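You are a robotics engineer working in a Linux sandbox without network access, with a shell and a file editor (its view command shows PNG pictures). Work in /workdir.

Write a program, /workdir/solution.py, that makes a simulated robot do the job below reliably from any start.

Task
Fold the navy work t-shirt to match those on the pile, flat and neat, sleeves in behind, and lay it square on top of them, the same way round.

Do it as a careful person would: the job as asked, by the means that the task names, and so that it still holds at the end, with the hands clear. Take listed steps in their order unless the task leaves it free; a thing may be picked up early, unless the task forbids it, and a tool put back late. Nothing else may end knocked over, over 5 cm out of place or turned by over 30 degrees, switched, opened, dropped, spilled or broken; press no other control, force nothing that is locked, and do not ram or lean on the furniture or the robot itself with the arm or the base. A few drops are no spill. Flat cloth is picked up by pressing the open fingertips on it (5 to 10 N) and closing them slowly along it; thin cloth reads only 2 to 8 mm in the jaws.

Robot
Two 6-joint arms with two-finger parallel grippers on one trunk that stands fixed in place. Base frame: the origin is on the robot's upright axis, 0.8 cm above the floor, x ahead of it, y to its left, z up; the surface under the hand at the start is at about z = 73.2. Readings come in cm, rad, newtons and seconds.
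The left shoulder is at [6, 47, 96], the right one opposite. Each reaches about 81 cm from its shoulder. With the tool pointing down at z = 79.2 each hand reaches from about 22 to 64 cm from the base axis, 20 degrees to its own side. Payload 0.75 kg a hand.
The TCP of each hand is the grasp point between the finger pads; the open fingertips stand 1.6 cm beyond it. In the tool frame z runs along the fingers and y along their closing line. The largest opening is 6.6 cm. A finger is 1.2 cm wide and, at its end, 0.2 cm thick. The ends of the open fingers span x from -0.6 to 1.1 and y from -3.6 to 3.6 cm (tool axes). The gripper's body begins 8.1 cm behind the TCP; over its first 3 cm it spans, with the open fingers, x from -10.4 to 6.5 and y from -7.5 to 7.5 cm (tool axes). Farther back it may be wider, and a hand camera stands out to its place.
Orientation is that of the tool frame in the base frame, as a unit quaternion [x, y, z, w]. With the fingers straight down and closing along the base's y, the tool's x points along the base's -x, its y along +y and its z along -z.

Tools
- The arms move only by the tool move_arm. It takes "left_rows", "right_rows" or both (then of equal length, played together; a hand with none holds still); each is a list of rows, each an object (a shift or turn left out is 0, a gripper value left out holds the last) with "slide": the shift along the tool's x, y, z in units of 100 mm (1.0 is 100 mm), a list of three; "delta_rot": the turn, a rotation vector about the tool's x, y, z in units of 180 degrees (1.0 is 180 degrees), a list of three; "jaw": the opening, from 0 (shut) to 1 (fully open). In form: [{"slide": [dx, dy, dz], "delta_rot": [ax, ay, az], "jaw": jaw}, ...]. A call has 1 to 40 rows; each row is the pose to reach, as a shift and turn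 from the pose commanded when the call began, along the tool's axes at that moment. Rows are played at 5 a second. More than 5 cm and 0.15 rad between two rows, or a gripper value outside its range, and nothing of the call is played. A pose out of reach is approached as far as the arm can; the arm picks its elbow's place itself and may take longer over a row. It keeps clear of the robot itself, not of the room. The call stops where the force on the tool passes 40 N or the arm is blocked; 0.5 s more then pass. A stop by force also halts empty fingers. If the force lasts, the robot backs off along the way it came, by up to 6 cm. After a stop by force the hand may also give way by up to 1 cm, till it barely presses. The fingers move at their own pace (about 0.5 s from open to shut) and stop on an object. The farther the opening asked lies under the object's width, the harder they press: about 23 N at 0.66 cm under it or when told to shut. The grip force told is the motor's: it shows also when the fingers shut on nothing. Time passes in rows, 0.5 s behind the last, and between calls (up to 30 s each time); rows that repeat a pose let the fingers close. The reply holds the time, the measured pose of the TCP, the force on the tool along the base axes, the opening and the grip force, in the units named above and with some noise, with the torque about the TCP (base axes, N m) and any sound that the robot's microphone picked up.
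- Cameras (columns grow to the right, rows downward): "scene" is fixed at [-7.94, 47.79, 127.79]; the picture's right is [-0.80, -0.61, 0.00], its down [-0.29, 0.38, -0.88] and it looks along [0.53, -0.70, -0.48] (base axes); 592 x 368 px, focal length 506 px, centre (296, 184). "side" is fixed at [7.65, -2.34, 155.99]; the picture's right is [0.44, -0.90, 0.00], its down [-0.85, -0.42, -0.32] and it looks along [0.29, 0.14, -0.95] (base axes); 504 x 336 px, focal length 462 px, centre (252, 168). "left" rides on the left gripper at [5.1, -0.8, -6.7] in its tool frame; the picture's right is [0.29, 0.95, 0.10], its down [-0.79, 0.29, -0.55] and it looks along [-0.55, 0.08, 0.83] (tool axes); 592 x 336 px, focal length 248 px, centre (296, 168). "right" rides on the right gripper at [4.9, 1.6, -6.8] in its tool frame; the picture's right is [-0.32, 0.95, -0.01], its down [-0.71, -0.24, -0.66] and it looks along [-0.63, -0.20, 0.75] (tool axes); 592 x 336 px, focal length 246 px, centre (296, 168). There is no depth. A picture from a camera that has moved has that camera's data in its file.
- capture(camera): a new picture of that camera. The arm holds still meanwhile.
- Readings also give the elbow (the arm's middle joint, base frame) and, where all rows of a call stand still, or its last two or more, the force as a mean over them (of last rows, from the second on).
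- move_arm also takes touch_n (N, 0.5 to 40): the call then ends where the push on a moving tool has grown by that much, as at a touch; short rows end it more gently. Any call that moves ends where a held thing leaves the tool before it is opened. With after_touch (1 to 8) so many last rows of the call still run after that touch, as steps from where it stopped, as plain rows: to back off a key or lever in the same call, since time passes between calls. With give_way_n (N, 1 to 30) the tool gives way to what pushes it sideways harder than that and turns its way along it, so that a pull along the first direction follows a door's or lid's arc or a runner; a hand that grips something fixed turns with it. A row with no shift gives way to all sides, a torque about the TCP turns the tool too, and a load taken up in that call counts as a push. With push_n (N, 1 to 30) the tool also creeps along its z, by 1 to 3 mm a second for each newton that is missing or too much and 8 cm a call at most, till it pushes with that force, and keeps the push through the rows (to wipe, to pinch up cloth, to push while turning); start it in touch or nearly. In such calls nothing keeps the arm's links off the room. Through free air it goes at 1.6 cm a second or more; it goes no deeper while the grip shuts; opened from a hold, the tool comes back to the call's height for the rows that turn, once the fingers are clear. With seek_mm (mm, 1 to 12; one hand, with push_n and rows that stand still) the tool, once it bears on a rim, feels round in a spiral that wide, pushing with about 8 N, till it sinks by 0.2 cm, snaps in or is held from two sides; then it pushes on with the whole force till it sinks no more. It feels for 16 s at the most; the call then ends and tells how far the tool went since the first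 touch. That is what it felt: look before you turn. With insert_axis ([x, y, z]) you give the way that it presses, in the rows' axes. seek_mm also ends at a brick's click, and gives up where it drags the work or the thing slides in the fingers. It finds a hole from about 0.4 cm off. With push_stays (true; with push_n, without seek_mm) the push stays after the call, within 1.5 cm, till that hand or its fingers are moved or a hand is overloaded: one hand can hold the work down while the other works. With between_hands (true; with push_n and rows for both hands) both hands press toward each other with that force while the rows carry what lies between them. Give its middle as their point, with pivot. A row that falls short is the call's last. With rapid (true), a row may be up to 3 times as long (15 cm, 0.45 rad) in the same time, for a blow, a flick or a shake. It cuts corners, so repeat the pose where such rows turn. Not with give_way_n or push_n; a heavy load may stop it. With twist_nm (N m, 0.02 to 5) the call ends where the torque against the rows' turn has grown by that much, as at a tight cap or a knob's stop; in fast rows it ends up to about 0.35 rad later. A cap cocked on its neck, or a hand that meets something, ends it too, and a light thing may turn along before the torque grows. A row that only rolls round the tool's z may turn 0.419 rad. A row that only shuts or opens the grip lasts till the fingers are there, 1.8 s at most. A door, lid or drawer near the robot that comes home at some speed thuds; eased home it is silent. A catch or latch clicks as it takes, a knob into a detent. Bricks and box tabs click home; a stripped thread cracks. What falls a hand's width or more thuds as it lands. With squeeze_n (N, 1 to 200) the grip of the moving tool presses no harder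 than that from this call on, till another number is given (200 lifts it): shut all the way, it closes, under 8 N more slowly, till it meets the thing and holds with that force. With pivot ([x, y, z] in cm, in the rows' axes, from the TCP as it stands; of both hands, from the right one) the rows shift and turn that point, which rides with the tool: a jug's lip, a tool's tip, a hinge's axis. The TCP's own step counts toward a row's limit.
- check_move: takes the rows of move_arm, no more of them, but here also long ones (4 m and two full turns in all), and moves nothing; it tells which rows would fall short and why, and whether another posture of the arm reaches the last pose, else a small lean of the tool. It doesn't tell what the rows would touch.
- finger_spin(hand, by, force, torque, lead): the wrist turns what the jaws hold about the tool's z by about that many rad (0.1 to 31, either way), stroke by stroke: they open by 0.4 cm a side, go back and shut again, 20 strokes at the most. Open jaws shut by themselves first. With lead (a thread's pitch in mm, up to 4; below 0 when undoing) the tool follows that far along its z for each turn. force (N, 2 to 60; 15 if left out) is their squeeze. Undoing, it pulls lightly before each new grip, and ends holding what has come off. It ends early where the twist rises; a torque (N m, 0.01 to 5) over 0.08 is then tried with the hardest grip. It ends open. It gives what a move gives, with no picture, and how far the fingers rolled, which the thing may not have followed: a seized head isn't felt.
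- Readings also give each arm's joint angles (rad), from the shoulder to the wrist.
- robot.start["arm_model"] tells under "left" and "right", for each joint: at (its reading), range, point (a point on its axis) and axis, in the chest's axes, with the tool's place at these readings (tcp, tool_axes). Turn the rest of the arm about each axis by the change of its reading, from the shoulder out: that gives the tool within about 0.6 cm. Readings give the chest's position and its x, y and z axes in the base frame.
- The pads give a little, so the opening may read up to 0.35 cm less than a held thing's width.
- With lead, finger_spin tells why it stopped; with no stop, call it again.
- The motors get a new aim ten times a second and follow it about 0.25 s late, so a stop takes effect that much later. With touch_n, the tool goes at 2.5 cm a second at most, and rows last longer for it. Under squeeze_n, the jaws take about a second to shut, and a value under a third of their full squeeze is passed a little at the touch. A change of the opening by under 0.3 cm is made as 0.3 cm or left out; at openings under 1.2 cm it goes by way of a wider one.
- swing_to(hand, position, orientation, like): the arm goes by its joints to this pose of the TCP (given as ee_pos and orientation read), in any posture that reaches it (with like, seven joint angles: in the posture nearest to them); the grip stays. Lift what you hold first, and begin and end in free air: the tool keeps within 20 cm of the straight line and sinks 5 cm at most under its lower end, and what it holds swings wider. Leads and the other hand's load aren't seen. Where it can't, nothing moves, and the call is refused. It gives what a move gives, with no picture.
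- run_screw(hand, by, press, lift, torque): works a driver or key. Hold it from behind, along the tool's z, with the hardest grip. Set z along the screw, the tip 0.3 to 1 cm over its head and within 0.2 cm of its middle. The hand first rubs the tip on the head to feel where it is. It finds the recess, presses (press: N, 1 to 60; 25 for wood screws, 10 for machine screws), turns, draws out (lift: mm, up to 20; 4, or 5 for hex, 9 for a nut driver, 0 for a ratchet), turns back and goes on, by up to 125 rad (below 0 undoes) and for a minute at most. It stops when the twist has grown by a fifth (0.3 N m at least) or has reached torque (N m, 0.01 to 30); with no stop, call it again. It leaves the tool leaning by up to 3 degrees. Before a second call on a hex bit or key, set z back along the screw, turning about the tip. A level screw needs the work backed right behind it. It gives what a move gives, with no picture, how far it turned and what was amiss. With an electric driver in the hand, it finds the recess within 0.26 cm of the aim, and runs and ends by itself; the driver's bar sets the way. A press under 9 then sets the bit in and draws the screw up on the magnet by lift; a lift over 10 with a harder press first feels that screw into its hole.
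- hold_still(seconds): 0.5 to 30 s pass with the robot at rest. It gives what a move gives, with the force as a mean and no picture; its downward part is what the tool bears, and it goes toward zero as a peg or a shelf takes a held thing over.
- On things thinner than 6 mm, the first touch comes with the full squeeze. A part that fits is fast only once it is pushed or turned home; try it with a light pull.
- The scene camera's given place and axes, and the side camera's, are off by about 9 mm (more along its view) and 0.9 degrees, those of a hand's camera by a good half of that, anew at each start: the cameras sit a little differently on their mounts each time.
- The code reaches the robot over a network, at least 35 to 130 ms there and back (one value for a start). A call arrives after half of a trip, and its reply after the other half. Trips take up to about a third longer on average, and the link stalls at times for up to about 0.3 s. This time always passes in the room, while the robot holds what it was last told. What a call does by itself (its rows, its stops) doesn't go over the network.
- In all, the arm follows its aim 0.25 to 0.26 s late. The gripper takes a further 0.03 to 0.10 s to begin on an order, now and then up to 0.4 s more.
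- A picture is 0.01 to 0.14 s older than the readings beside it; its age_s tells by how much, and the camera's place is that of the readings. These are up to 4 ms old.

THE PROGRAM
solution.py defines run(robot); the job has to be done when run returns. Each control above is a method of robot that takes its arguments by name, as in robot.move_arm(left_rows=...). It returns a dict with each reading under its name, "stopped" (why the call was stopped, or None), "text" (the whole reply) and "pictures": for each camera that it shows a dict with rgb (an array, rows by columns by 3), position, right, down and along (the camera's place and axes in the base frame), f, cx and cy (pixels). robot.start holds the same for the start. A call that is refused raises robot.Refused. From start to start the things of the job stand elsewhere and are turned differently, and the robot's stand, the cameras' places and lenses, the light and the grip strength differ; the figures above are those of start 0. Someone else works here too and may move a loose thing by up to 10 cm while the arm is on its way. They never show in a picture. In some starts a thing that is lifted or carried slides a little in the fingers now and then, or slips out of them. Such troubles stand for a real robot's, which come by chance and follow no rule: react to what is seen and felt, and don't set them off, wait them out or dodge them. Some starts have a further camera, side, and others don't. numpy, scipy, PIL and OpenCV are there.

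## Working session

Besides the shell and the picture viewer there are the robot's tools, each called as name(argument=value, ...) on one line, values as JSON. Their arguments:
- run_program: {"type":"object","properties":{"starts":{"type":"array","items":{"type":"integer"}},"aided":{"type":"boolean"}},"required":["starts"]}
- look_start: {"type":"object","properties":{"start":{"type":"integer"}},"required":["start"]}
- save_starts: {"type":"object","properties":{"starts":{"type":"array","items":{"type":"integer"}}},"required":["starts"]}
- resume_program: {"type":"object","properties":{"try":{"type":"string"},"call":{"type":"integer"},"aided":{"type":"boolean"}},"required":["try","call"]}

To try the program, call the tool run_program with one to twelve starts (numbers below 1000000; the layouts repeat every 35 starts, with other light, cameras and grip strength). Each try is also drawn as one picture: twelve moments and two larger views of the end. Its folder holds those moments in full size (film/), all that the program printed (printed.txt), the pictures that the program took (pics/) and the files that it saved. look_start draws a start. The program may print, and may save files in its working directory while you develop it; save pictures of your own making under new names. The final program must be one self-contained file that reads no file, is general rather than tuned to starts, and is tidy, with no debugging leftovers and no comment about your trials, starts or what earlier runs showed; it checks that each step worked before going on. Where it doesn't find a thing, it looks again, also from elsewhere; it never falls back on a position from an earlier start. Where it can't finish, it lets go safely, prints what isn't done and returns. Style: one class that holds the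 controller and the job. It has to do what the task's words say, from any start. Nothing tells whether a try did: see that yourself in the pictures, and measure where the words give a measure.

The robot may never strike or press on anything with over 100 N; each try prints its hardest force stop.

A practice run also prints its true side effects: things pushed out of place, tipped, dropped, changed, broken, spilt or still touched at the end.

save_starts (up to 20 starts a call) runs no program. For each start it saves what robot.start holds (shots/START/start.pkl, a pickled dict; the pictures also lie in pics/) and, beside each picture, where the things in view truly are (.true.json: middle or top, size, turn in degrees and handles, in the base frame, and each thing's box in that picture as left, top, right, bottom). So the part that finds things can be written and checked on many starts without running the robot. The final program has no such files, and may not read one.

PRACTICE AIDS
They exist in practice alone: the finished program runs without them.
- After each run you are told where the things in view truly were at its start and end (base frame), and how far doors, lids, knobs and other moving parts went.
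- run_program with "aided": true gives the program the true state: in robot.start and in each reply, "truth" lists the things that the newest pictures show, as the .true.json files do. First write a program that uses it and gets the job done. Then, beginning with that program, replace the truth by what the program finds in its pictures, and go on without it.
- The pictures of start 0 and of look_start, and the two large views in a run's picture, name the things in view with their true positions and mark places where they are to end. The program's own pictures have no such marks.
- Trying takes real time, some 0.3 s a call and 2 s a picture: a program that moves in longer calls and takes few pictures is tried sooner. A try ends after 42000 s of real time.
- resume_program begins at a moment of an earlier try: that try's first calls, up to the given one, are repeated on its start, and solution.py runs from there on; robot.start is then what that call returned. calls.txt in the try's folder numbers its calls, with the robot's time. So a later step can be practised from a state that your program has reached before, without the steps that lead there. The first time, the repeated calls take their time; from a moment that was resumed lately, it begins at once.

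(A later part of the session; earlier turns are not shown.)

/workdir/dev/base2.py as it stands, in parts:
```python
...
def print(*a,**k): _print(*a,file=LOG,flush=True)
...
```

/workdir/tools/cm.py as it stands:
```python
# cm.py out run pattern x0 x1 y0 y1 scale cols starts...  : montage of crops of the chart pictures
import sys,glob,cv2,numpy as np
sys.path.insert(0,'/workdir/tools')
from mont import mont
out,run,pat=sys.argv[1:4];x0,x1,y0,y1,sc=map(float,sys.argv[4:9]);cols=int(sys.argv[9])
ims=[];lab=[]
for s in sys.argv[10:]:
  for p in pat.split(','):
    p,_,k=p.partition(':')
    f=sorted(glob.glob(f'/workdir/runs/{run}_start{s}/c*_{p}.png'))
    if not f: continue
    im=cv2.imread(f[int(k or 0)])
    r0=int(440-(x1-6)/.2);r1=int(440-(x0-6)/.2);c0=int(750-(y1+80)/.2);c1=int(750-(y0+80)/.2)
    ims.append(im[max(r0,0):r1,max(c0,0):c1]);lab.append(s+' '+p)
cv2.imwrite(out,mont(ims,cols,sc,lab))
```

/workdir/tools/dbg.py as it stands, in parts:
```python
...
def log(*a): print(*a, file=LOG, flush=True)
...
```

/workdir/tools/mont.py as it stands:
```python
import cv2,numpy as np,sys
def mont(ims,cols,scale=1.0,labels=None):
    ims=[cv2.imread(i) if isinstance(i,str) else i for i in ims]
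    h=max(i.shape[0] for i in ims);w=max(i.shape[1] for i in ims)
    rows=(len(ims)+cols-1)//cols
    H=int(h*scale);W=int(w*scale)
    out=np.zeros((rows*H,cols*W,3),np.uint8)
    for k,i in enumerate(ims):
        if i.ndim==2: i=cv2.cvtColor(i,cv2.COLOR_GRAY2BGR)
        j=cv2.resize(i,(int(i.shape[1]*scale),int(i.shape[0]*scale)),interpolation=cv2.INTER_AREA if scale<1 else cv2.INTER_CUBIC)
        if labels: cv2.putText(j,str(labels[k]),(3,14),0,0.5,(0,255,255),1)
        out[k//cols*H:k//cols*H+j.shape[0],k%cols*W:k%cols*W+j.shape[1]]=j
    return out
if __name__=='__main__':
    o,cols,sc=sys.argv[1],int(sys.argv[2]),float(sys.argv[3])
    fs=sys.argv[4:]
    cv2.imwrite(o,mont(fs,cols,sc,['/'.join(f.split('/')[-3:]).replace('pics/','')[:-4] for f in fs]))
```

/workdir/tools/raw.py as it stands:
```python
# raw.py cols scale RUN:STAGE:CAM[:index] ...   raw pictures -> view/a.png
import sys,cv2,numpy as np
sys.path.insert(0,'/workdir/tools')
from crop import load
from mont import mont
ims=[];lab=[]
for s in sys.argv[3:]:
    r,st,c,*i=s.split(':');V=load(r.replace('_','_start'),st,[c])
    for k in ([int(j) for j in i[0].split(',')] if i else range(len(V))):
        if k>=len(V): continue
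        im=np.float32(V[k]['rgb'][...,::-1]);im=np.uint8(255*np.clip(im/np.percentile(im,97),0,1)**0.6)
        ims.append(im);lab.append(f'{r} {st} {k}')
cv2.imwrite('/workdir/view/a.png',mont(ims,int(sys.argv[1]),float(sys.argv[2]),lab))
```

View /workdir/view/a.png

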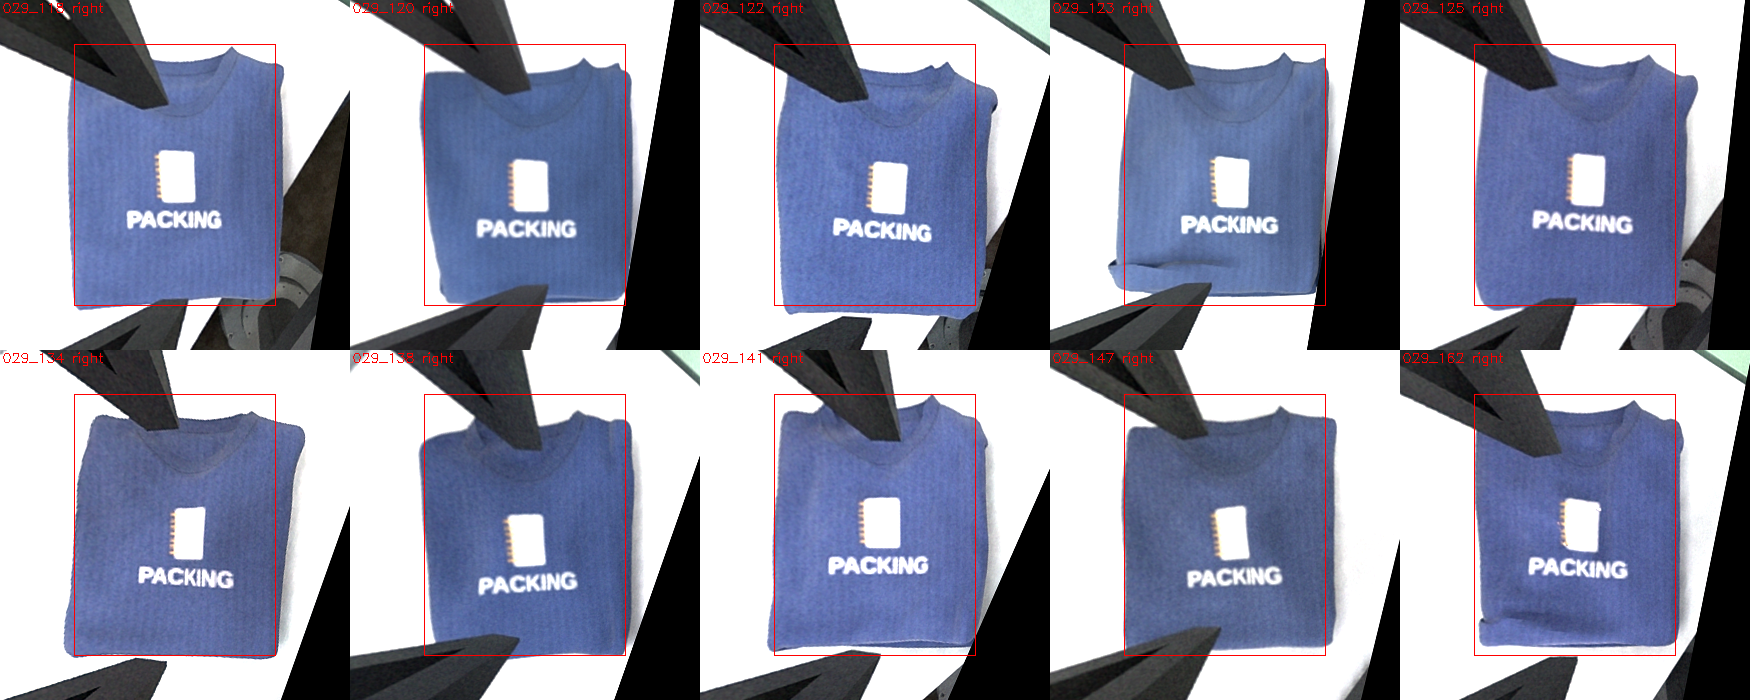

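```bash
cd /workdir && cat > /tmp/g.py <<'E'
import re,glob,sys
for f in sorted(glob.glob('runs/02[5-9]_start*/log.txt')):
    L=open(f).read().split('\n')
    for i,l in enumerate(L):
        if l.startswith('PINCH'):
            seq=[x for x in L[i-3:i+5] if x.startswith('[')]
            for h in 'lr':
                W=[(re.search(r't=([\d.]+)',x).group(1),m.groups()) for x in seq if (m:=re.search(r'\| %s \[[^|]*w=([-\d.]+)/(-?\d+)'%h,x))]
                if len(W)>3 and min(int(w[1][1]) for w in W[1:5])<9 and float(W[2][1][0])>0.08:
                    print(f[5:-8].replace('start',''),l.split()[1],h,'dt %.1f'%(float(W[1][0])-float(W[0][0])),' '.join('%s/%s'%w[1] for w in W[1:6]))
E
python3 /tmp/g.py; grep -h 'w=0\.[4-9]' runs/01[45]_start*/*.txt | head -12 | cut -c1-220
```

```text
029_107 spread r dt 1.4 0.14/28 0.11/27 0.09/28 2.99/0
029_118 half r dt 1.7 0.41/21 0.4/21 0.4/20 2.99/0
029_120 half r dt 5.8 0.51/7 0.41/4 0.41/4 0.42/4 3.03/0
029_122 sides l dt 1.2 0.71/10 0.62/8 0.48/24 0.48/25
029_123 half l dt 5.8 0.66/7 0.56/4 0.36/32 0.36/32 2.96/0
029_125 spread r dt 1.2 0.24/28 0.2/28 0.2/28 2.99/0
029_134 spread l dt 1.2 0.18/33 0.17/33 0.16/33 2.96/0
029_134 half l dt 5.8 0.51/4 0.48/4 0.48/4 0.49/4 3.0/0
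029_134 half r dt 5.8 0.4/8 0.39/8 0.39/7 0.39/8 2.99/0
029_138 spread r dt 1.2 0.2/33 0.18/33 0.18/34 2.99/0
029_138 half l dt 5.8 0.52/5 0.45/4 0.32/33 0.32/33 2.93/0
029_138 half r dt 1.3 0.38/26 0.38/26 0.36/26 2.95/0
029_141 spread l dt 1.2 0.22/24 0.19/24 0.19/24 3.0/0
029_141 half r dt 5.8 0.73/4 0.35/24 0.35/24 0.35/24 2.94/0
029_147 spread l dt 1.3 0.23/33 0.22/33 0.21/33 3.01/0
029_147 half r dt 5.8 0.39/9 0.38/9 0.38/8 0.38/9 2.98/0
029_162 half r dt 5.7 0.8/5 0.36/29 0.36/30 0.32/29 2.92/0
    l tip=[58.83 13.97 73.41] err=[ 0.02 -0.06 -1.12] lean=12 F=[-4.6, 2.0, 7.0] w=0.52 g=32.7
    l tip=[ 30.32  41.17 129.6 ] err=[ 0.32 -0.33 -0.5 ] lean=24 F=[3.1, -2.0, 2.9] w=0.49 g=32.6
    l tip=[ 61.7   40.7  101.23] err=[-0.3  -0.8  -0.87] lean=12 F=[-4.4, -1.7, -1.9] w=0.49 g=33.3
    l tip=[31.01 41.49 74.4 ] err=[ 0.51 -0.01  0.1 ] lean=0 F=[2.7, -2.6, 3.9] w=0.49 g=33.0
    l tip=[58.09 13.25 74.11] err=[0.15 0.11 0.05] lean=11 F=[-0.5, 0.1, 11.6] w=0.56 g=3.8
    l tip=[62.75 13.31 73.51] err=[-0.06  0.04 -0.06] lean=26 F=[-1.5, 0.4, 6.3] w=0.65 g=3.6
    l tip=[55.11 13.66 73.46] err=[ 0.1  -0.03  0.21] lean=0 F=[-2.4, -0.3, 10.2] w=0.7 g=17.9
    l tip=[ 61.71   2.67 112.06] err=[-0.29 -0.53 -2.04] lean=64 F=[-4.5, 4.2, -3.9] w=0.52 g=33.1
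    l tip=[28.48  3.29 74.72] err=[ 0.48  0.09 -0.18] lean=0 F=[0.0, -1.7, 2.5] w=0.49 g=32.9
```

```bash
cd /workdir && for r in 028 029; do python3 tools/edges.py $r | while read s rest; do echo "$s $rest | $(grep -h '^span' runs/${r}_start$s/log.txt 2>/dev/null | awk '{printf "%.1f %.1f ax %.0f",$2,$3,$5}')"; done; done | cut -c1-170; diff old/src_028/5_job.py old/src_029/5_job.py | grep -A12 -i 'span' | head -60
```

```text
left(col mid fold)  right(col mid fold) bottom(l r) tips(l r) print x y a | believed pile - true | 
106 14.6  16.9   nan -13.9 -13.8   nan -17.7   nan  19.3  16.9   0.3   3.7  -9.4   1.5   2.4 -10.6 | 27.2 26.1 ax 1
111 13.3  13.3  13.1 -16.1 -15.9   nan -18.7 -18.0  15.5  16.4  -0.9  -1.0  -0.8  -0.8  -1.1   0.5 | 26.8 25.6 ax 0
112 13.8  14.2  13.1 -14.7 -14.4 -14.1 -20.8 -18.9  17.7  17.6   1.0   1.3  -2.9  -0.0  -0.2  -1.2 zlag:0 | 27.2 26.1 ax 0
121 13.9  14.4  14.2 -15.9 -15.9   nan -19.7 -19.3  16.8  16.8  -1.2  -0.1  -4.6  -0.4  -0.7  -3.6 zlag:0 | 27.2 26.2 ax 0
127 15.1  14.9  14.7 -14.0 -14.1   nan -22.0 -19.5  16.7  16.9  -2.1   0.4   3.9  -0.2   0.3   0.5 zlag:0 | 27.2 26.7 ax 0
130 15.3  15.4  14.9 -14.6 -15.2 -14.9 -18.4 -17.9  16.7  17.7  -0.4   0.6   0.4  -0.2   0.8   0.7 | 26.4 25.0 ax 0
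132 15.7  14.6  13.2 -15.0 -15.5   nan -19.7 -17.9  16.6  17.6  -1.0  -0.9   2.3  -0.0  -0.2   1.6 | 27.0 26.0 ax 0
133 14.6  14.3  13.0 -15.0 -15.2 -15.3 -19.0 -18.5  16.4  16.6  -1.6  -0.0  -2.8  -0.7  -0.3   0.6 zlag:0 | 26.4 25.3 ax 0
mean 14.6  14.5  13.2 -14.8 -15.2 -14.9 -19.4 -18.5  16.7  16.9  -0.9   0.2  -1.8  -0.2  -0.2   0.5 | 
std 0.8   1.0   0.8   0.8   0.8   0.5   1.3   0.6   1.0   0.5   0.9   1.4   3.9   0.7   1.0   3.8 | 
left(col mid fold)  right(col mid fold) bottom(l r) tips(l r) print x y a | believed pile - true | 
118 15.0  15.1  14.7 -15.1 -15.4   nan -18.7 -17.4  17.9  18.2   0.0   0.0   0.9   0.0   0.0  -0.5 | 25.4 25.7 ax 11
120 15.0  14.3  12.8 -15.1 -15.3   nan -18.2 -18.0  16.2  16.6  -1.3  -0.2  -3.0  -1.1   0.0   0.6 | 23.8 24.1 ax 14
122 12.9  13.9  13.5 -16.5 -15.9   nan -19.5 -19.9  16.7  16.0  -1.5  -1.5  -4.6  -0.7  -0.4  -2.2 span:22.5 | 27.0 27.4 ax 17
123 13.8  15.0  15.5 -14.6 -14.4   nan -16.7 -17.1  16.6  17.4  -0.9   0.4  -1.3  -0.2   0.8  -1.8 | 22.9 23.4 ax 17
125 13.2  14.1  14.3 -16.6 -15.7 -15.3 -19.1 -18.4  18.0  17.1  -0.5  -1.2  -6.0  -0.1  -0.3  -1.4 span:22.5 | 26.2 26.7 ax 15
134 13.1  14.3  15.1 -17.8 -16.2 -15.0 -18.4 -18.9  17.0  16.2  -0.7  -1.7  -7.0  -0.7  -0.6  -3.8 | 25.9 26.1 ax 16
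138 14.9  14.4  13.7 -15.2 -15.2   nan -20.6 -18.4  15.7  16.2  -1.7  -0.2   0.7  -0.8  -0.3  -0.1 | 24.8 24.9 ax 23
141 13.6  14.4  14.6 -15.7 -16.0 -15.6 -17.3 -17.4  17.7  18.4   0.4  -0.6  -0.7  -0.0  -0.5  -1.5 span:22.5 | 26.3 26.6 ax 16
147 14.1  14.5  14.2 -15.4 -15.5 -15.6 -18.9 -17.3  16.5  16.9  -1.0  -0.5   3.1  -0.2  -0.2   1.1 span:22.5 | 23.8 24.2 ax 20
162 14.2  13.9  13.4 -15.0 -15.0 -14.9 -17.1 -17.2  17.7  17.7   0.1  -1.2  -3.6  -0.3  -0.0   1.4 span:22.5 | 25.5 25.5 ax 21
mean 13.9  14.4  14.3 -15.3 -15.4 -15.3 -18.6 -17.7  16.9  17.0  -0.8  -0.5  -2.1  -0.3  -0.2  -0.9 | 
std 0.8   0.4   0.8   0.9   0.5   0.3   1.1   0.9   0.7   0.8   0.7   0.7   3.1   0.4   0.4   1.5 | 
<         span = np.linalg.norm(waist - shoulder) + var('taut2', 1.4)
<         self.fetch_pile(shoulder + (0.5, -2))
---
>         length = np.linalg.norm(waist - shoulder)
>         chest = shoulder + max(0, length - var('span', 24)) * unit(waist - shoulder)
>         self.fetch_pile(shoulder + (1.5, -2))
197c215
<         log('span', span, np.linalg.norm(waist - shoulder), 'spare', spare, 'axis', axis)  #D
---
>         log('span', length, np.linalg.norm(waist - shoulder), 'axis', axis)  #D
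199,201c217,222
<         self.pinch({'left': (waist, self.easy_yaw('left', waist, axis - 180)),
<                     'right': (shoulder, self.easy_yaw('right', shoulder, axis))}, views, enough=0.47)
<         start, end = (shoulder + waist) / 2, offset(*self.pile, -1.9 - spare / 2, 1.7 - self.size[1] / 2)
---
>         chest = self.pinch({'left': (waist, self.easy_yaw('left', waist, axis - 180)),
>                             'right': (chest, self.easy_yaw('right', chest, axis))},
>                            views, enough=var('enough', 0.45), inward={'right': 1.5 * heading(axis)})['right']
>         spare = np.linalg.norm(chest - shoulder)
>         span = length - spare + var('taut2', 1.4)
>         start, end = (chest + waist) / 2, offset(*self.pile, -1.5 - spare / 2, 1.7 - self.size[1] / 2)
204c225
<                   for t, k, z in ((0.1, 0.15, 20), (0.4, 0.5, 46), (1, 1, 55 + self.height))]
---
>                   for t, k, z in ((0.1, 0.15, 20), (0.3, 0.4, 54 + self.height), (1, 1, 55 + self.height))]
228c249
<         cloth, bare, marks = self.chart(views, self.height + 0.5)
---
>         cloth, bare, marks = self.chart(views, self.height + 1.5)
248a270
>         self.make_room()
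```

```bash
cd /workdir && python3 tools/pk.py 4 $(for s in 106 111 112 121 127 130 132 133; do echo 028_$s:check:right:0; done); grep 'PINCH sides' runs/028_start*/log.txt | cut -c15-; grep -n 'spot = offset(tip' old/src_028/4_find.py; grep -n 'spare' old/src_028/*.py | cut -c1-200; grep -h '^span' runs/028_start*/log.txt
```

```text
106/log.txt:PINCH sides 0 {'left': (0.62, 26.4), 'right': (0.47, 33.2)}
111/log.txt:PINCH sides 0 {'left': (0.62, 17.1), 'right': (0.64, 19.5)}
112/log.txt:PINCH sides 0 {'left': (0.62, 17.6), 'right': (0.51, 21.0)}
121/log.txt:PINCH sides 0 {'left': (0.63, 18.9), 'right': (0.63, 26.1)}
127/log.txt:PINCH sides 0 {'left': (0.42, 31.9), 'right': (0.46, 31.8)}
127/log.txt:PINCH sides 1 {'left': (0.64, 14.6), 'right': (0.44, 30.3)}
127/log.txt:PINCH sides 2 {'right': (0.68, 4.6)}
130/log.txt:PINCH sides 0 {'left': (0.68, 22.8), 'right': (0.61, 21.6)}
132/log.txt:PINCH sides 0 {'left': (0.58, 22.5), 'right': (0.65, 27.5)}
133/log.txt:PINCH sides 0 {'left': (0.65, 16.9), 'right': (0.61, 22.1)}
122:        spot = offset(tip, axis, 8, (self.size[1] - COLLAR) / 2 + 0.8)
old/src_028/5_job.py:188:        spare = max(0, np.linalg.norm(waist - shoulder) - 25.8)
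old/src_028/5_job.py:189:        shoulder = shoulder + spare * unit(waist - shoulder)
old/src_028/5_job.py:197:        log('span', span, np.linalg.norm(waist - shoulder), 'spare', spare, 'axis', axis)  #D
old/src_028/5_job.py:201:        start, end = (shoulder + waist) / 2, offset(*self.pile, -1.9 - spare / 2, 1.7 - self.size[1] / 2)
span 27.200000000000003 26.11864543189399 spare 0.8263986886163899 axis 16.532280617347173
span 26.810705051715722 25.572593804450836 spare 0 axis 22.60929162525832
span 27.2 26.101854967690603 spare 0.14559795139511067 axis 21.65059296294648
span 27.192037838339978 26.16695010774919 spare 0 axis 20.01239967321038
span 27.200000000000003 26.677976409515598 spare 0.23092690858720033 axis 13.94192638495338
span 26.43713746917533 25.039831946460673 spare 0 axis 28.357502971406443
span 27.018408944379896 25.978703544615232 spare 0 axis 15.65590449996145
span 26.424592041211387 25.300539748916567 spare 0 axis 23.346807601513326
```

View /workdir/view/a.png

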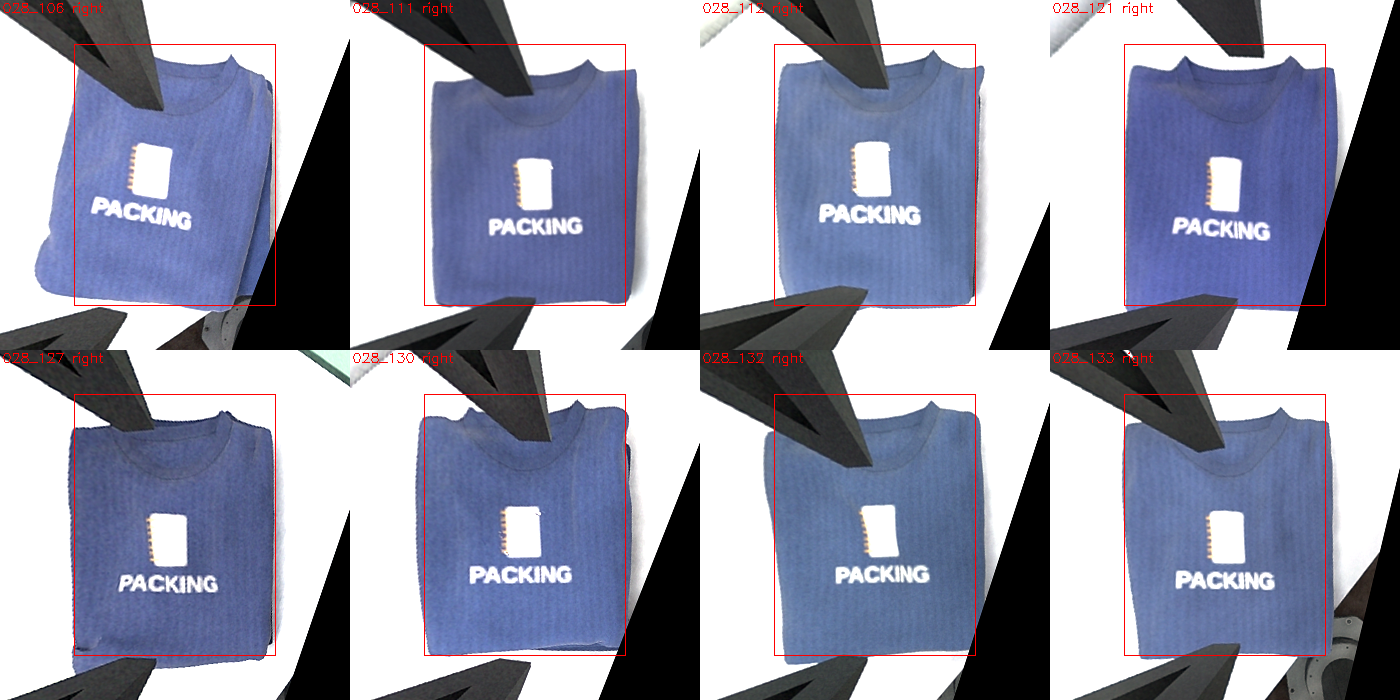

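```bash
cd /workdir && grep -H 'PINCH half\|^waist\|^tuck' runs/028_start*/log.txt | cut -c15-140; diff old/src_028/4_find.py old/src_029/4_find.py | grep -B1 -A6 -i 'tuck' | head -40;  diff old/src_028/2_motion.py old/src_029/2_motion.py | head -50; diff old/src_028/5_job.py old/src_029/5_job.py | grep -i 'pinch\|carry'
```

```text
106/log.txt:waist {'left': np.float64(-0.7731780373910881), 'right': np.float64(-1.191564763059272)} 709 [42.14] tucked 0.8
106/log.txt:PINCH half 0 {'left': (0.35, 33.3), 'right': (0.35, 28.6)}
111/log.txt:waist {'left': np.float64(1.2686393452367168), 'right': np.float64(-0.23935996387481176)} 554 [42.25] tucked 0.6
111/log.txt:PINCH half 0 {'left': (0.52, 5.4), 'right': (0.32, 33.2)}
112/log.txt:waist {'left': np.float64(1.6767981676846935), 'right': np.float64(-0.04139087943713997)} 1775 [40.47] tucked 2.4
112/log.txt:PINCH half 0 {'left': (0.47, 4.3), 'right': (0.39, 21.1)}
121/log.txt:waist {'left': np.float64(1.504919862147048), 'right': np.float64(1.2010732706953848)} 1002 [42.71] tucked 0.2
121/log.txt:PINCH half 0 {'left': (0.32, 32.6), 'right': (0.53, 4.0)}
127/log.txt:waist {'left': np.float64(1.7816635730130237), 'right': np.float64(1.929638530254227)} 995 [43.34] tucked 0.0
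127/log.txt:PINCH half 0 {'left': (0.33, 32.1), 'right': (0.33, 31.9)}
130/log.txt:waist {'left': np.float64(1.4697283571497566), 'right': np.float64(1.4124048597619596)} 1105 [42.9] tucked 0.0
130/log.txt:PINCH half 0 {'left': (0.32, 23.9), 'right': (0.43, 8.2)}
132/log.txt:waist {'left': np.float64(-0.6810190738398503), 'right': np.float64(-0.5715748146962314)} 495 [42.34] tucked 0.6
132/log.txt:PINCH half 0 {'left': (0.32, 25.7), 'right': (0.36, 32.4)}
133/log.txt:waist {'left': np.float64(-1.6414067503271592), 'right': np.float64(-0.1906270758161387)} 669 [42.04] tucked 0.9
133/log.txt:PINCH half 0 {'left': (0.34, 33.3), 'right': (0.38, 11.1)}
<         gaps = np.mean(list(hems.values())) - ahead[(abs(aside) < 9) & (ahead < -HEM_TO_FOLD)]
<         tucked = np.clip(HEM_TO_PRINT - np.sort(gaps)[30], 0, 6) if len(gaps) > 150 else 0
<         log('waist', hems, len(gaps), np.sort(gaps)[30:31], 'tucked %.1f' % tucked)  #D
<         ends = {}
<         for h, (ahead, out) in rims.items():
<             fold = hems[h] - HEM_TO_FOLD + 0.8 * tucked
<             side = level(out[(abs(ahead - fold - 8) < 6) & (abs(out) < 7)])
<             ends[h] = offset(corners[h], axis, fold, (side - 2.2) * SIDE[h])
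---
>             ends[h] = offset(middle, axis, np.median(hem) - HEM_TO_FOLD, (HEM / 2 + np.median(side) - 2.2) * SIDE[h])
147,148c147,152
<     def pinch(self, spots, views, opening=1., enough=0.12):
<         """Pinches up flat cloth, till the fingers hold enough of it. spots: for each hand (place, yaw)."""
---
>     def pinch(self, spots, views, opening=1., enough=0.12, inward=None):
>         """Pinches up flat cloth till the fingers hold enough of it, and tells where they did.
> 
>         spots: for each hand (place, yaw). inward: for some hands the shift from one try to the next.
>         """
>         spots, wanting = dict(spots), list(spots)
150,158c154,169
<             self.press(spots, jaw=min(1, opening + 0.2 * more), force=5 + 2 * more, views=None if more else views)
<             down = {h: self.aim[h] for h in spots}
<             self.glide({h: [(tip + d * UP, axes) for d in (0, 0, 1, 3)] for h, (tip, axes) in down.items()},
<                        jaw=0, squeeze_n=60)
<             log('PINCH', self.stage, more, {h: (self.state[h + '_gripper_width'], self.state[h + '_grip_force']) for h in spots})  #D
<             spots = {h: spots[h] for h in spots if self.state[h + '_gripper_width'] < (enough if more < 2 else 0.08)}
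<             if not spots:
<                 return
<             self.glide({h: [(down[h][0] + 1.5 * UP, down[h][1])] for h in spots}, jaw=opening)
---
>             self.press({h: spots[h] for h in wanting}, jaw=min(1, opening + 0.2 * more), force=5 + 2 * more,
>                        views=None if more else views)
>             down = {h: self.aim[h] for h in wanting}
>             self.glide({h: [down[h]] * 2 for h in wanting}, jaw=0, squeeze_n=60)
>             self.glide({h: [(tip + d * UP, axes) for d in (0.2, 1, 3)] for h, (tip, axes) in down.items()},
>                        jaw=0, squeeze_n=200)
>             log('PINCH', self.stage, more, {h: (self.state[h + '_gripper_width'], self.state[h + '_grip_force']) for h in wanting})  #D
>             wanting = [h for h in wanting if not self.holds(h) or more < 2 and self.state[h + '_gripper_width'] < enough]
>             if not wanting:
>                 return {h: place for h, (place, _) in spots.items()}
>             self.glide({h: [(down[h][0] + 1.5 * UP, down[h][1])] for h in wanting}, jaw=opening)
>             for h in set(wanting) & set(inward or ()):
>                 place = spots[h][0] + inward[h]
>                 yaw = self.easy_yaw(h, place, spots[h][1])
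>                 if posture(h, np.r_[place, self.table], yaw, self.table, True)[1] < 0.5:
>                     spots[h] = place, yaw
<         self.pinch({'left': (waist, self.easy_yaw('left', waist, axis - 180)),
>         chest = self.pinch({'left': (waist, self.easy_yaw('left', waist, axis - 180)),
```

```bash
cd /workdir && python3 tools/cm.py view/a.png 029 half:0 15 80 -35 45 0.95 5 120 123 138 147 118 162 134 125 141 122
```

```text
(no output)
```

View /workdir/view/a.png

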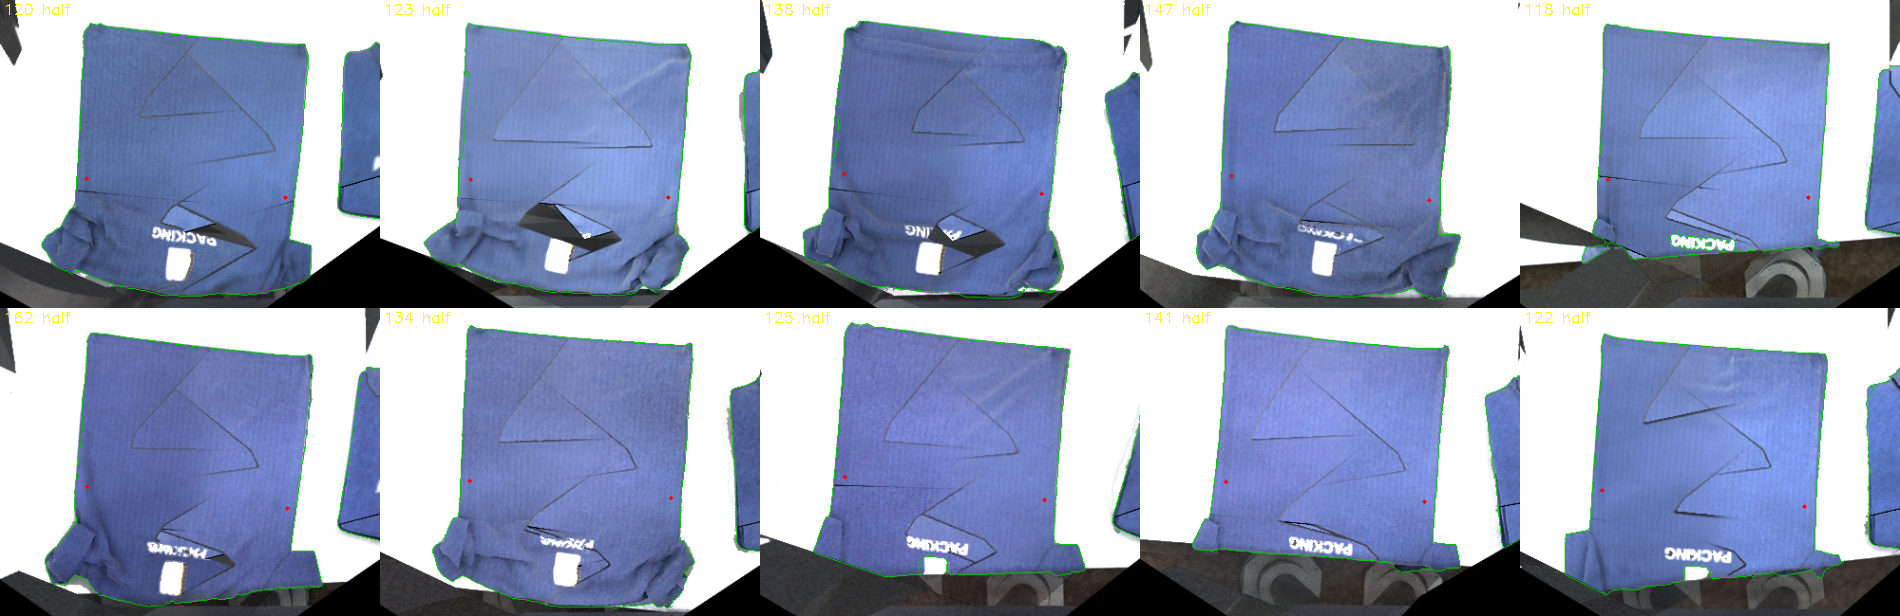

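```bash
cd /workdir && for s in 120 123 138 147 118 162 134 125 141 122; do echo $s $(grep -h '^corners' runs/029_start$s/log.txt | tr -d "array(){}'") $(grep -A1 '^corners' runs/029_start$s/log.txt | grep -o 'own_corners=[^ ]*' | cut -c13-48) $(grep -B2 'PINCH spread' runs/029_start$s/log.txt | head -1 | sed 's/e=\[[^]]*\]//g; s/F=\[[^]]*\]//g' | cut -d'|' -f2-); done; python3 tools/raw.py 3 1.0 029_120:half:left:0 029_123:half:left:0 029_138:half:left:0 029_147:half:left:0 029_162:half:left:0 029_122:half:left:0
```

```text
120 cones left: [29.14, 16.68], ight: [ 30.88, -12.19] [[30.9,-12.8,75.2],[29.1,16.8,75.4], l [29.8 15.9 0.1] ln=0 w=0.24/33 | r [ 31.2 -11.5 -0. ] ln=0 w=0.17/33
123 cones left: [27.14, 21.68], ight: [27.32, -7.65] [[26.6,-7.8,74.2],[26.7,21.9,74.5],[ l [27.8 21.2 0.2] ln=0 w=0.18/32 | r [27.7 -7.2 -0.1] ln=0 w=0.16/32
138 cones left: [25. , 34.18], ight: [24.26, 4.63] [[24.2,4.7,74.3],[25.4,34.3,74.6],[4 l [25.6 33.6 -0.5] ln=0 w=0.25/33 | r [25. 5.3 0.3] ln=1 w=0.2/33
147 cones left: [22.96, 14.7 ], ight: [ 20.36, -14.47] [[19.8,-14.7,74.1],[22.4,14.9,74.3], l [23.5 14.3 0. ] ln=11 w=0.23/33 | r [ 21. -13.8 0.1] ln=24 w=0.18/32
118 cones left: [35.54, 23.76], ight: [36.5 , -5.42] [[35.7,-5.3,73.3],[34.6,24.4,73.5],[ l [36.1 23.1 -0. ] ln=0 w=0.2/21 | r [36.9 -4.9 -0. ] ln=0 w=0.2/21
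162 cones left: [24.22, 26.39], ight: [33.62, -1.39] [[32.9,-1.6,73.4],[23.5,26.5,73.7],[ l [25.2 25.8 0.3] ln=11 w=0.22/33 | r [33.6 -0.7 -0.1] ln=0 w=0.16/33
134 cones left: [24.77, 18.73], ight: [29.97, -9.67] [[30.6,-10.1,74.4],[25.5,19.1,74.6], l [25.4 18.4 0.3] ln=4 w=0.17/33 | r [30.4 -8.9 0.1] ln=0 w=0.23/33
125 cones left: [33.33, 18.47], ight: [ 35.72, -10.46] [[35.4,-10.6,75.0],[32.9,19.0,75.3], l [34.1 17.8 0.1] ln=0 w=0.24/28 | r [36.3 -9.7 0.2] ln=0 w=0.24/28
141 cones left: [35.63, 21.73], ight: [31.91, -6.83] [[31.0,-6.8,74.0],[34.7,22.6,74.2],[ l [36. 21.2 0.1] ln=0 w=0.22/24 | r [32.3 -6.3 -0.1] ln=0 w=0.19/24
122 cones left: [32.1 , 35.74], ight: [34.68, 6.72] [[34.6,6.3,74.5],[32.1,35.9,74.7],[5 l [32.9 35. 0.7] ln=0 w=0.21/25 | r [35.1 7.6 0.1] ln=18 w=0.18/25
```

View /workdir/view/a.png

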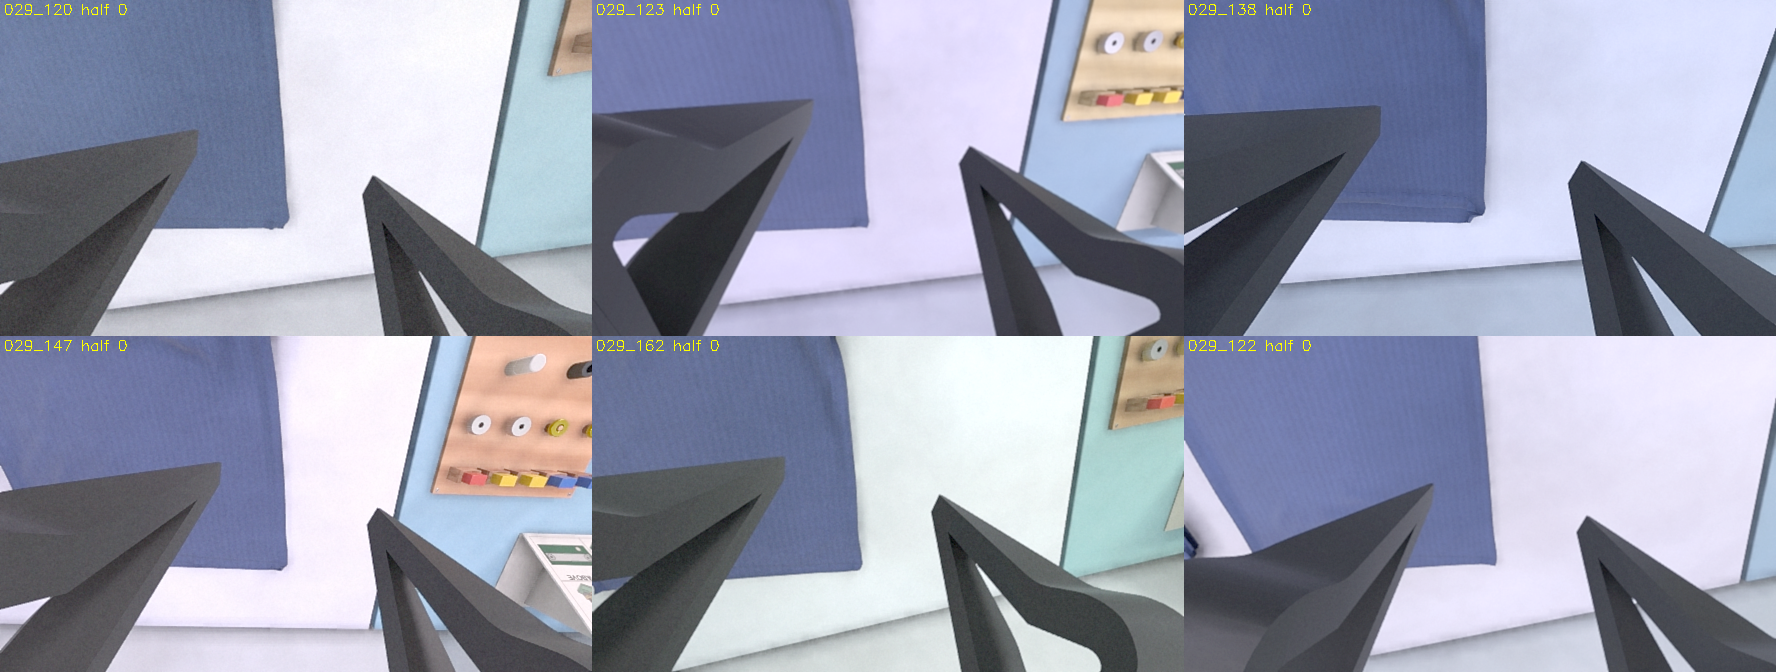

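```bash
cd /workdir && for d in runs/02[789]_start*; do t=$(sed -n '/=== half/,/=== sides/p' $d/log.txt | grep -m1 '^truth' | grep -o 'own_corners=[^ ]*\|neck=[^ ]*\|top_z=[^ ]*' | tr '\n' ' ' | sed 's/own_corners=//'); [ -n "$t" ] && echo "${d:5:3}_${d:14} $t $(grep -h '^table' $d/log.txt | grep -o 'edge [^]]*') | $(grep -h 'PINCH half' $d/log.txt | tail -1 | tr -d "a-zA-Z':{}")| $(grep -h '^span' $d/log.txt | awk '{printf "%.1f",$3}')"; done | cut -c1-250
```

```text
027_0 top_z=78.0 [[69.3,-19.2,75.3],[74.6,25.9,74.3],[24.4,35.7,73.3],[22.5,-15.2,73.3]] neck=[26.4,8.8,73.3]  edge [-0.07 18.51 |   0  0.39,  0.36| 24.6
027_11 top_z=78.1 [[69.6,-18.9,75.6],[76.8,25.8,75.1],[23.3,34.1,74.2],[19.6,-14.8,73.9]] neck=[27.0,9.7,73.9]  edge [-0.01 16.63 |   0  0.31,  0.37| 26.3
027_12 top_z=77.2 [[69.1,-18.0,77.2],[72.8,27.9,75.1],[16.7,29.5,72.9],[20.7,-20.1,65.2]] neck=[21.0,7.3,57.7]  edge [-0.06 22.15 |   0  0.32,  0.41| 25.6
027_13 top_z=79.6 [[71.8,-19.1,75.4],[74.9,26.8,75.5],[26.6,30.6,74.6],[27.3,-21.2,60.2]] neck=[25.9,11.6,60.1]  edge [-0.07 27.4  |   0  0.3,  0.33| 26.8
027_2 top_z=80.0 [[66.8,-16.1,77.8],[72.4,25.3,76.4],[23.8,34.6,74.7],[24.0,-15.8,74.7]] neck=[26.8,7.1,74.8]  edge [-0. 18. |   0  0.39,  0.34| 25.2
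027_21 top_z=79.1 [[70.3,-19.8,75.3],[74.2,25.7,74.5],[24.5,30.9,73.4],[17.0,-16.4,73.6]] neck=[27.4,6.1,73.4]  edge [-0.01 16.56 |   0  0.42,  0.33| 23.9
027_23 top_z=76.6 [[70.9,-20.0,76.2],[74.8,26.5,75.5],[25.0,31.5,66.9],[19.4,-16.5,67.1]] neck=[25.2,7.2,55.2]  edge [ 0.12 24.73 |   0  0.35,  0.32| 24.9
027_26 top_z=78.0 [[69.6,-17.5,74.6],[72.2,25.7,74.9],[23.5,33.3,73.7],[17.7,-16.4,73.4]] neck=[25.7,7.7,73.5]  edge [-0.   17.48 |   0  0.32,  0.25| 
027_4 top_z=76.2 [[69.1,-18.8,76.2],[74.7,27.1,74.8],[23.9,30.6,66.1],[18.8,-22.4,67.5]] neck=[23.8,6.1,55.1]  edge [ 0.11 24.24 |   0  0.32,  0.34| 24.5
027_6 top_z=79.4 [[70.7,-18.5,76.5],[73.9,27.9,76.2],[22.0,32.8,74.8],[20.5,-18.3,66.9]] neck=[27.1,7.7,74.7]  edge [ 0.04 22.12 |   0  0.33,  0.36| 27.2
027_7 top_z=78.4 [[69.0,-18.9,75.9],[74.2,26.2,75.2],[22.8,30.5,74.2],[17.7,-16.9,74.2]] neck=[27.3,6.6,74.2]  edge [ 0.08 18.68 |   0  0.37,  0.3| 26.1
027_8 top_z=79.1 [[68.9,-18.7,75.0],[74.3,25.2,75.0],[23.8,31.6,73.8],[18.4,-17.1,74.8]] neck=[26.7,7.0,73.9]  edge [ 0.1  18.85 |   0  0.36,  0.32| 24.6
028_106 top_z=77.1 [[70.6,-18.8,76.3],[74.7,28.2,75.1],[25.5,33.9,64.6],[25.2,-20.5,64.3]] neck=[27.0,7.3,53.0]  edge [ 0.08 27.11 |   0  (0.35, 33.3),  (0.35, 28.6)| 26.1
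028_111 top_z=78.9 [[70.6,-19.3,76.3],[74.2,25.8,76.5],[27.0,33.7,75.2],[20.3,-22.0,67.3]] neck=[22.9,9.8,69.7]  edge [ 0.04 21.82 |   0  (0.52, 5.4),  (0.32, 33.2)| 25.6
028_112 top_z=79.0 [[69.0,-18.2,75.1],[74.6,25.6,75.1],[22.6,32.1,74.3],[21.9,-15.6,74.4]] neck=[26.3,7.0,74.0]  edge [ 0.07 18.83 |   0  (0.47, 4.3),  (0.39, 21.1)| 26.1
028_121 top_z=79.3 [[70.6,-20.0,75.8],[73.9,27.3,76.3],[24.2,32.4,74.9],[21.9,-16.8,74.5]] neck=[27.4,8.1,74.5]  edge [ 0.01 16.93 |   0  (0.32, 32.6),  (0.53, 4.0)| 26.2
028_127 top_z=79.1 [[70.8,-17.8,75.5],[72.5,25.0,76.2],[23.8,32.9,74.7],[19.6,-13.8,68.4]] neck=[25.9,9.0,74.8]  edge [-0.05 21.   |   0  (0.33, 32.1),  (0.33, 31.9)| 26.7
028_130 top_z=78.9 [[68.7,-18.7,75.8],[74.2,25.4,75.6],[20.7,33.1,75.1],[19.9,-15.2,74.2]] neck=[26.7,8.2,74.2]  edge [ 0.04 18.3  |   0  (0.32, 23.9),  (0.43, 8.2)| 25.0
028_132 top_z=76.2 [[71.0,-17.6,75.1],[75.2,27.6,73.8],[24.3,30.2,65.2],[23.0,-23.5,64.0]] neck=[26.3,7.0,52.9]  edge [ 0.07 25.99 |   0  (0.32, 25.7),  (0.36, 32.4)| 26.0
028_133 top_z=76.5 [[72.0,-18.7,75.9],[75.3,27.8,74.7],[25.3,29.2,65.5],[23.9,-19.7,63.4]] neck=[27.7,5.7,53.1]  edge [ 0.02 27.15 |   0  (0.34, 33.3),  (0.38, 11.1)| 25.3
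029_107 top_z=80.3 [[29.8,9.0,75.6],[72.3,25.5,76.1],[26.7,21.0,75.1],[65.4,-22.5,75.1]] neck=[31.3,-13.4,75.1]  edge [-0.   18.49 | | 
029_118 top_z=76.0 [[70.2,-20.0,74.6],[74.0,27.5,73.9],[22.0,26.9,66.8],[26.8,-20.1,57.6]] neck=[25.2,9.3,52.1]  edge [-0.07 27.31 |   0  (0.36, 21.3),  (0.41, 20.7)| 25.7
029_120 top_z=79.3 [[69.7,-19.2,77.1],[75.2,25.6,76.1],[23.7,32.4,75.8],[20.2,-15.8,68.1]] neck=[27.7,9.1,75.2]  edge [-0.06 20.6  |   0  (0.31, 30.6),  (0.41, 3.9)| 24.1
029_122 top_z=76.7 [[70.1,-18.3,75.3],[74.2,27.3,75.5],[19.0,32.4,71.1],[24.8,-21.3,61.4]] neck=[22.6,10.2,56.3]  edge [-0.11 24.05 |   0  (0.32, 25.1),  (0.35, 24.4)| 27.4
029_123 top_z=78.9 [[68.7,-18.9,75.7],[74.6,26.1,75.7],[24.1,32.7,74.6],[20.3,-15.5,74.2]] neck=[26.6,8.3,74.2]  edge [ 0.04 19.47 |   0  (0.56, 3.5),  (0.39, 32.5)| 23.4
029_125 top_z=76.8 [[70.7,-19.8,76.0],[76.1,26.0,75.9],[20.7,30.8,72.6],[23.8,-22.7,64.8]] neck=[23.8,9.4,57.7]  edge [-0.02 24.44 |   0  (0.37, 28.2),  (0.37, 28.1)| 26.7
029_134 top_z=79.2 [[71.8,-21.3,76.1],[76.0,25.6,75.7],[24.8,31.5,75.1],[20.3,-16.6,74.3]] neck=[26.8,7.0,74.4]  edge [ 0.09 18.17 |   0  (0.48, 3.9),  (0.39, 8.1)| 26.1
029_138 top_z=79.1 [[68.3,-18.3,75.7],[73.5,23.7,76.2],[26.4,34.9,75.0],[21.9,-15.1,74.3]] neck=[27.5,10.4,74.3]  edge [-0.02 17.69 |   0  (0.45, 4.0),  (0.38, 26.2)| 24.9
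029_141 top_z=75.7 [[70.6,-18.8,75.7],[75.2,27.5,74.3],[26.1,32.2,64.0],[23.2,-22.1,62.8]] neck=[27.0,8.0,51.9]  edge [ 0.08 27.5  |   0  (0.41, 23.8),  (0.35, 23.6)| 26.6
029_147 top_z=78.7 [[69.4,-18.3,75.1],[73.9,24.9,75.0],[24.7,32.5,74.3],[17.6,-16.1,74.3]] neck=[26.0,6.8,74.1]  edge [ 0.07 18.62 |   0  (0.41, 11.7),  (0.38, 8.7)| 24.2
029_162 top_z=78.2 [[69.0,-20.4,75.3],[74.0,25.7,74.4],[23.6,33.6,73.4],[20.9,-22.2,64.6]] neck=[23.8,8.5,73.4]  edge [-0.05 20.83 |   0  (0.34, 33.0),  (0.36, 29.4)| 25.5
```

```bash
cd /workdir && for d in runs/029_start*; do echo -n "${d:14} bel: $(sed -n '/=== fetch/,/=== check/p' $d/log.txt | grep '^pile' | tail -1 | cut -c5-30) | "; sed -n '/=== fetch/,/=== return/p' $d/log.txt | grep '^truth' | tail -4 | sed 's/.* pile //; s/, 7[0-9.]*\]//; s/ low.* / L/; s/[][,]//g' | tr '\n' '|'; echo; done; python3 tools/raw.py 3 0.9 029_134:sides:scene 029_134:sides:side 029_134:fetch:right:0,1,2,3
```

```text
107 bel:  | 
118 bel:  [ 44.1 -22.3] -54.5 fit 0 | 44.1 -22.3 -54.0 L-54.0|44.1 -22.3 -54.0 L-54.0|44.1 -22.3 -54.0 L-54.0|44.1 -22.3 -54.0 L-54.0|
120 bel:  [ 45.5 -22.3] -53.4 fit 0 | 46.1 -23.2 -54.0 L-53.0|46.1 -23.2 -54.0 L-53.0|46.1 -23.2 -54.0 L-53.0|46.1 -23.2 -54.0 L-53.0|
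122 bel:  [ 45.25 -22.3 ] -52.2 fit | 46.0 -22.6 -51.0 L-49.0|46.0 -22.6 -51.0 L-49.0|46.0 -22.6 -51.0 L-49.0|46.0 -22.6 -50.0 L-49.0|
123 bel:  [ 45.7  -22.15] -55.8 fit | 45.2 -22.8 -54.0 L-53.0|45.2 -22.8 -54.0 L-53.0|45.2 -22.8 -54.0 L-53.0|45.2 -22.8 -54.0 L-53.0|
124 bel:  | 
125 bel:  [ 44.6  -22.95] -55.4 fit | 44.9 -22.8 -54.0 L-55.0|44.9 -22.8 -54.0 L-55.0|44.9 -22.8 -54.0 L-55.0|44.9 -22.8 -54.0 L-55.0|
134 bel:  [ 45.4 -22. ] -49.8 fit 1 | 46.8 -22.1 -49.0 L-49.0|46.8 -22.1 -49.0 L-49.0|46.8 -22.1 -49.0 L-49.0|46.3 -22.1 -46.0 L-49.0|
138 bel:  [ 49.55 -22.3 ] -46.1 fit | 50.3 -22.7 -46.0 L-48.0|50.3 -22.7 -46.0 L-48.0|50.3 -22.7 -46.0 L-48.0|50.3 -22.7 -46.0 L-48.0|
141 bel:  [ 49.35 -21.2 ] -47.5 fit | 49.7 -20.9 -46.0 L-47.0|49.7 -20.9 -46.0 L-47.0|49.7 -20.9 -46.0 L-47.0|49.7 -20.9 -46.0 L-47.0|
147 bel:  [ 46.65 -21.85] -52.9 fit | 46.9 -21.9 -54.0 L-53.0|46.9 -21.9 -54.0 L-53.0|46.9 -21.9 -54.0 L-53.0|46.9 -21.9 -54.0 L-53.0|
162 bel:  [ 45.8  -22.15] -52.6 fit | 46.0 -22.4 -54.0 L-54.0|46.0 -22.4 -54.0 L-54.0|46.0 -22.4 -54.0 L-54.0|46.0 -22.4 -54.0 L-54.0|
```

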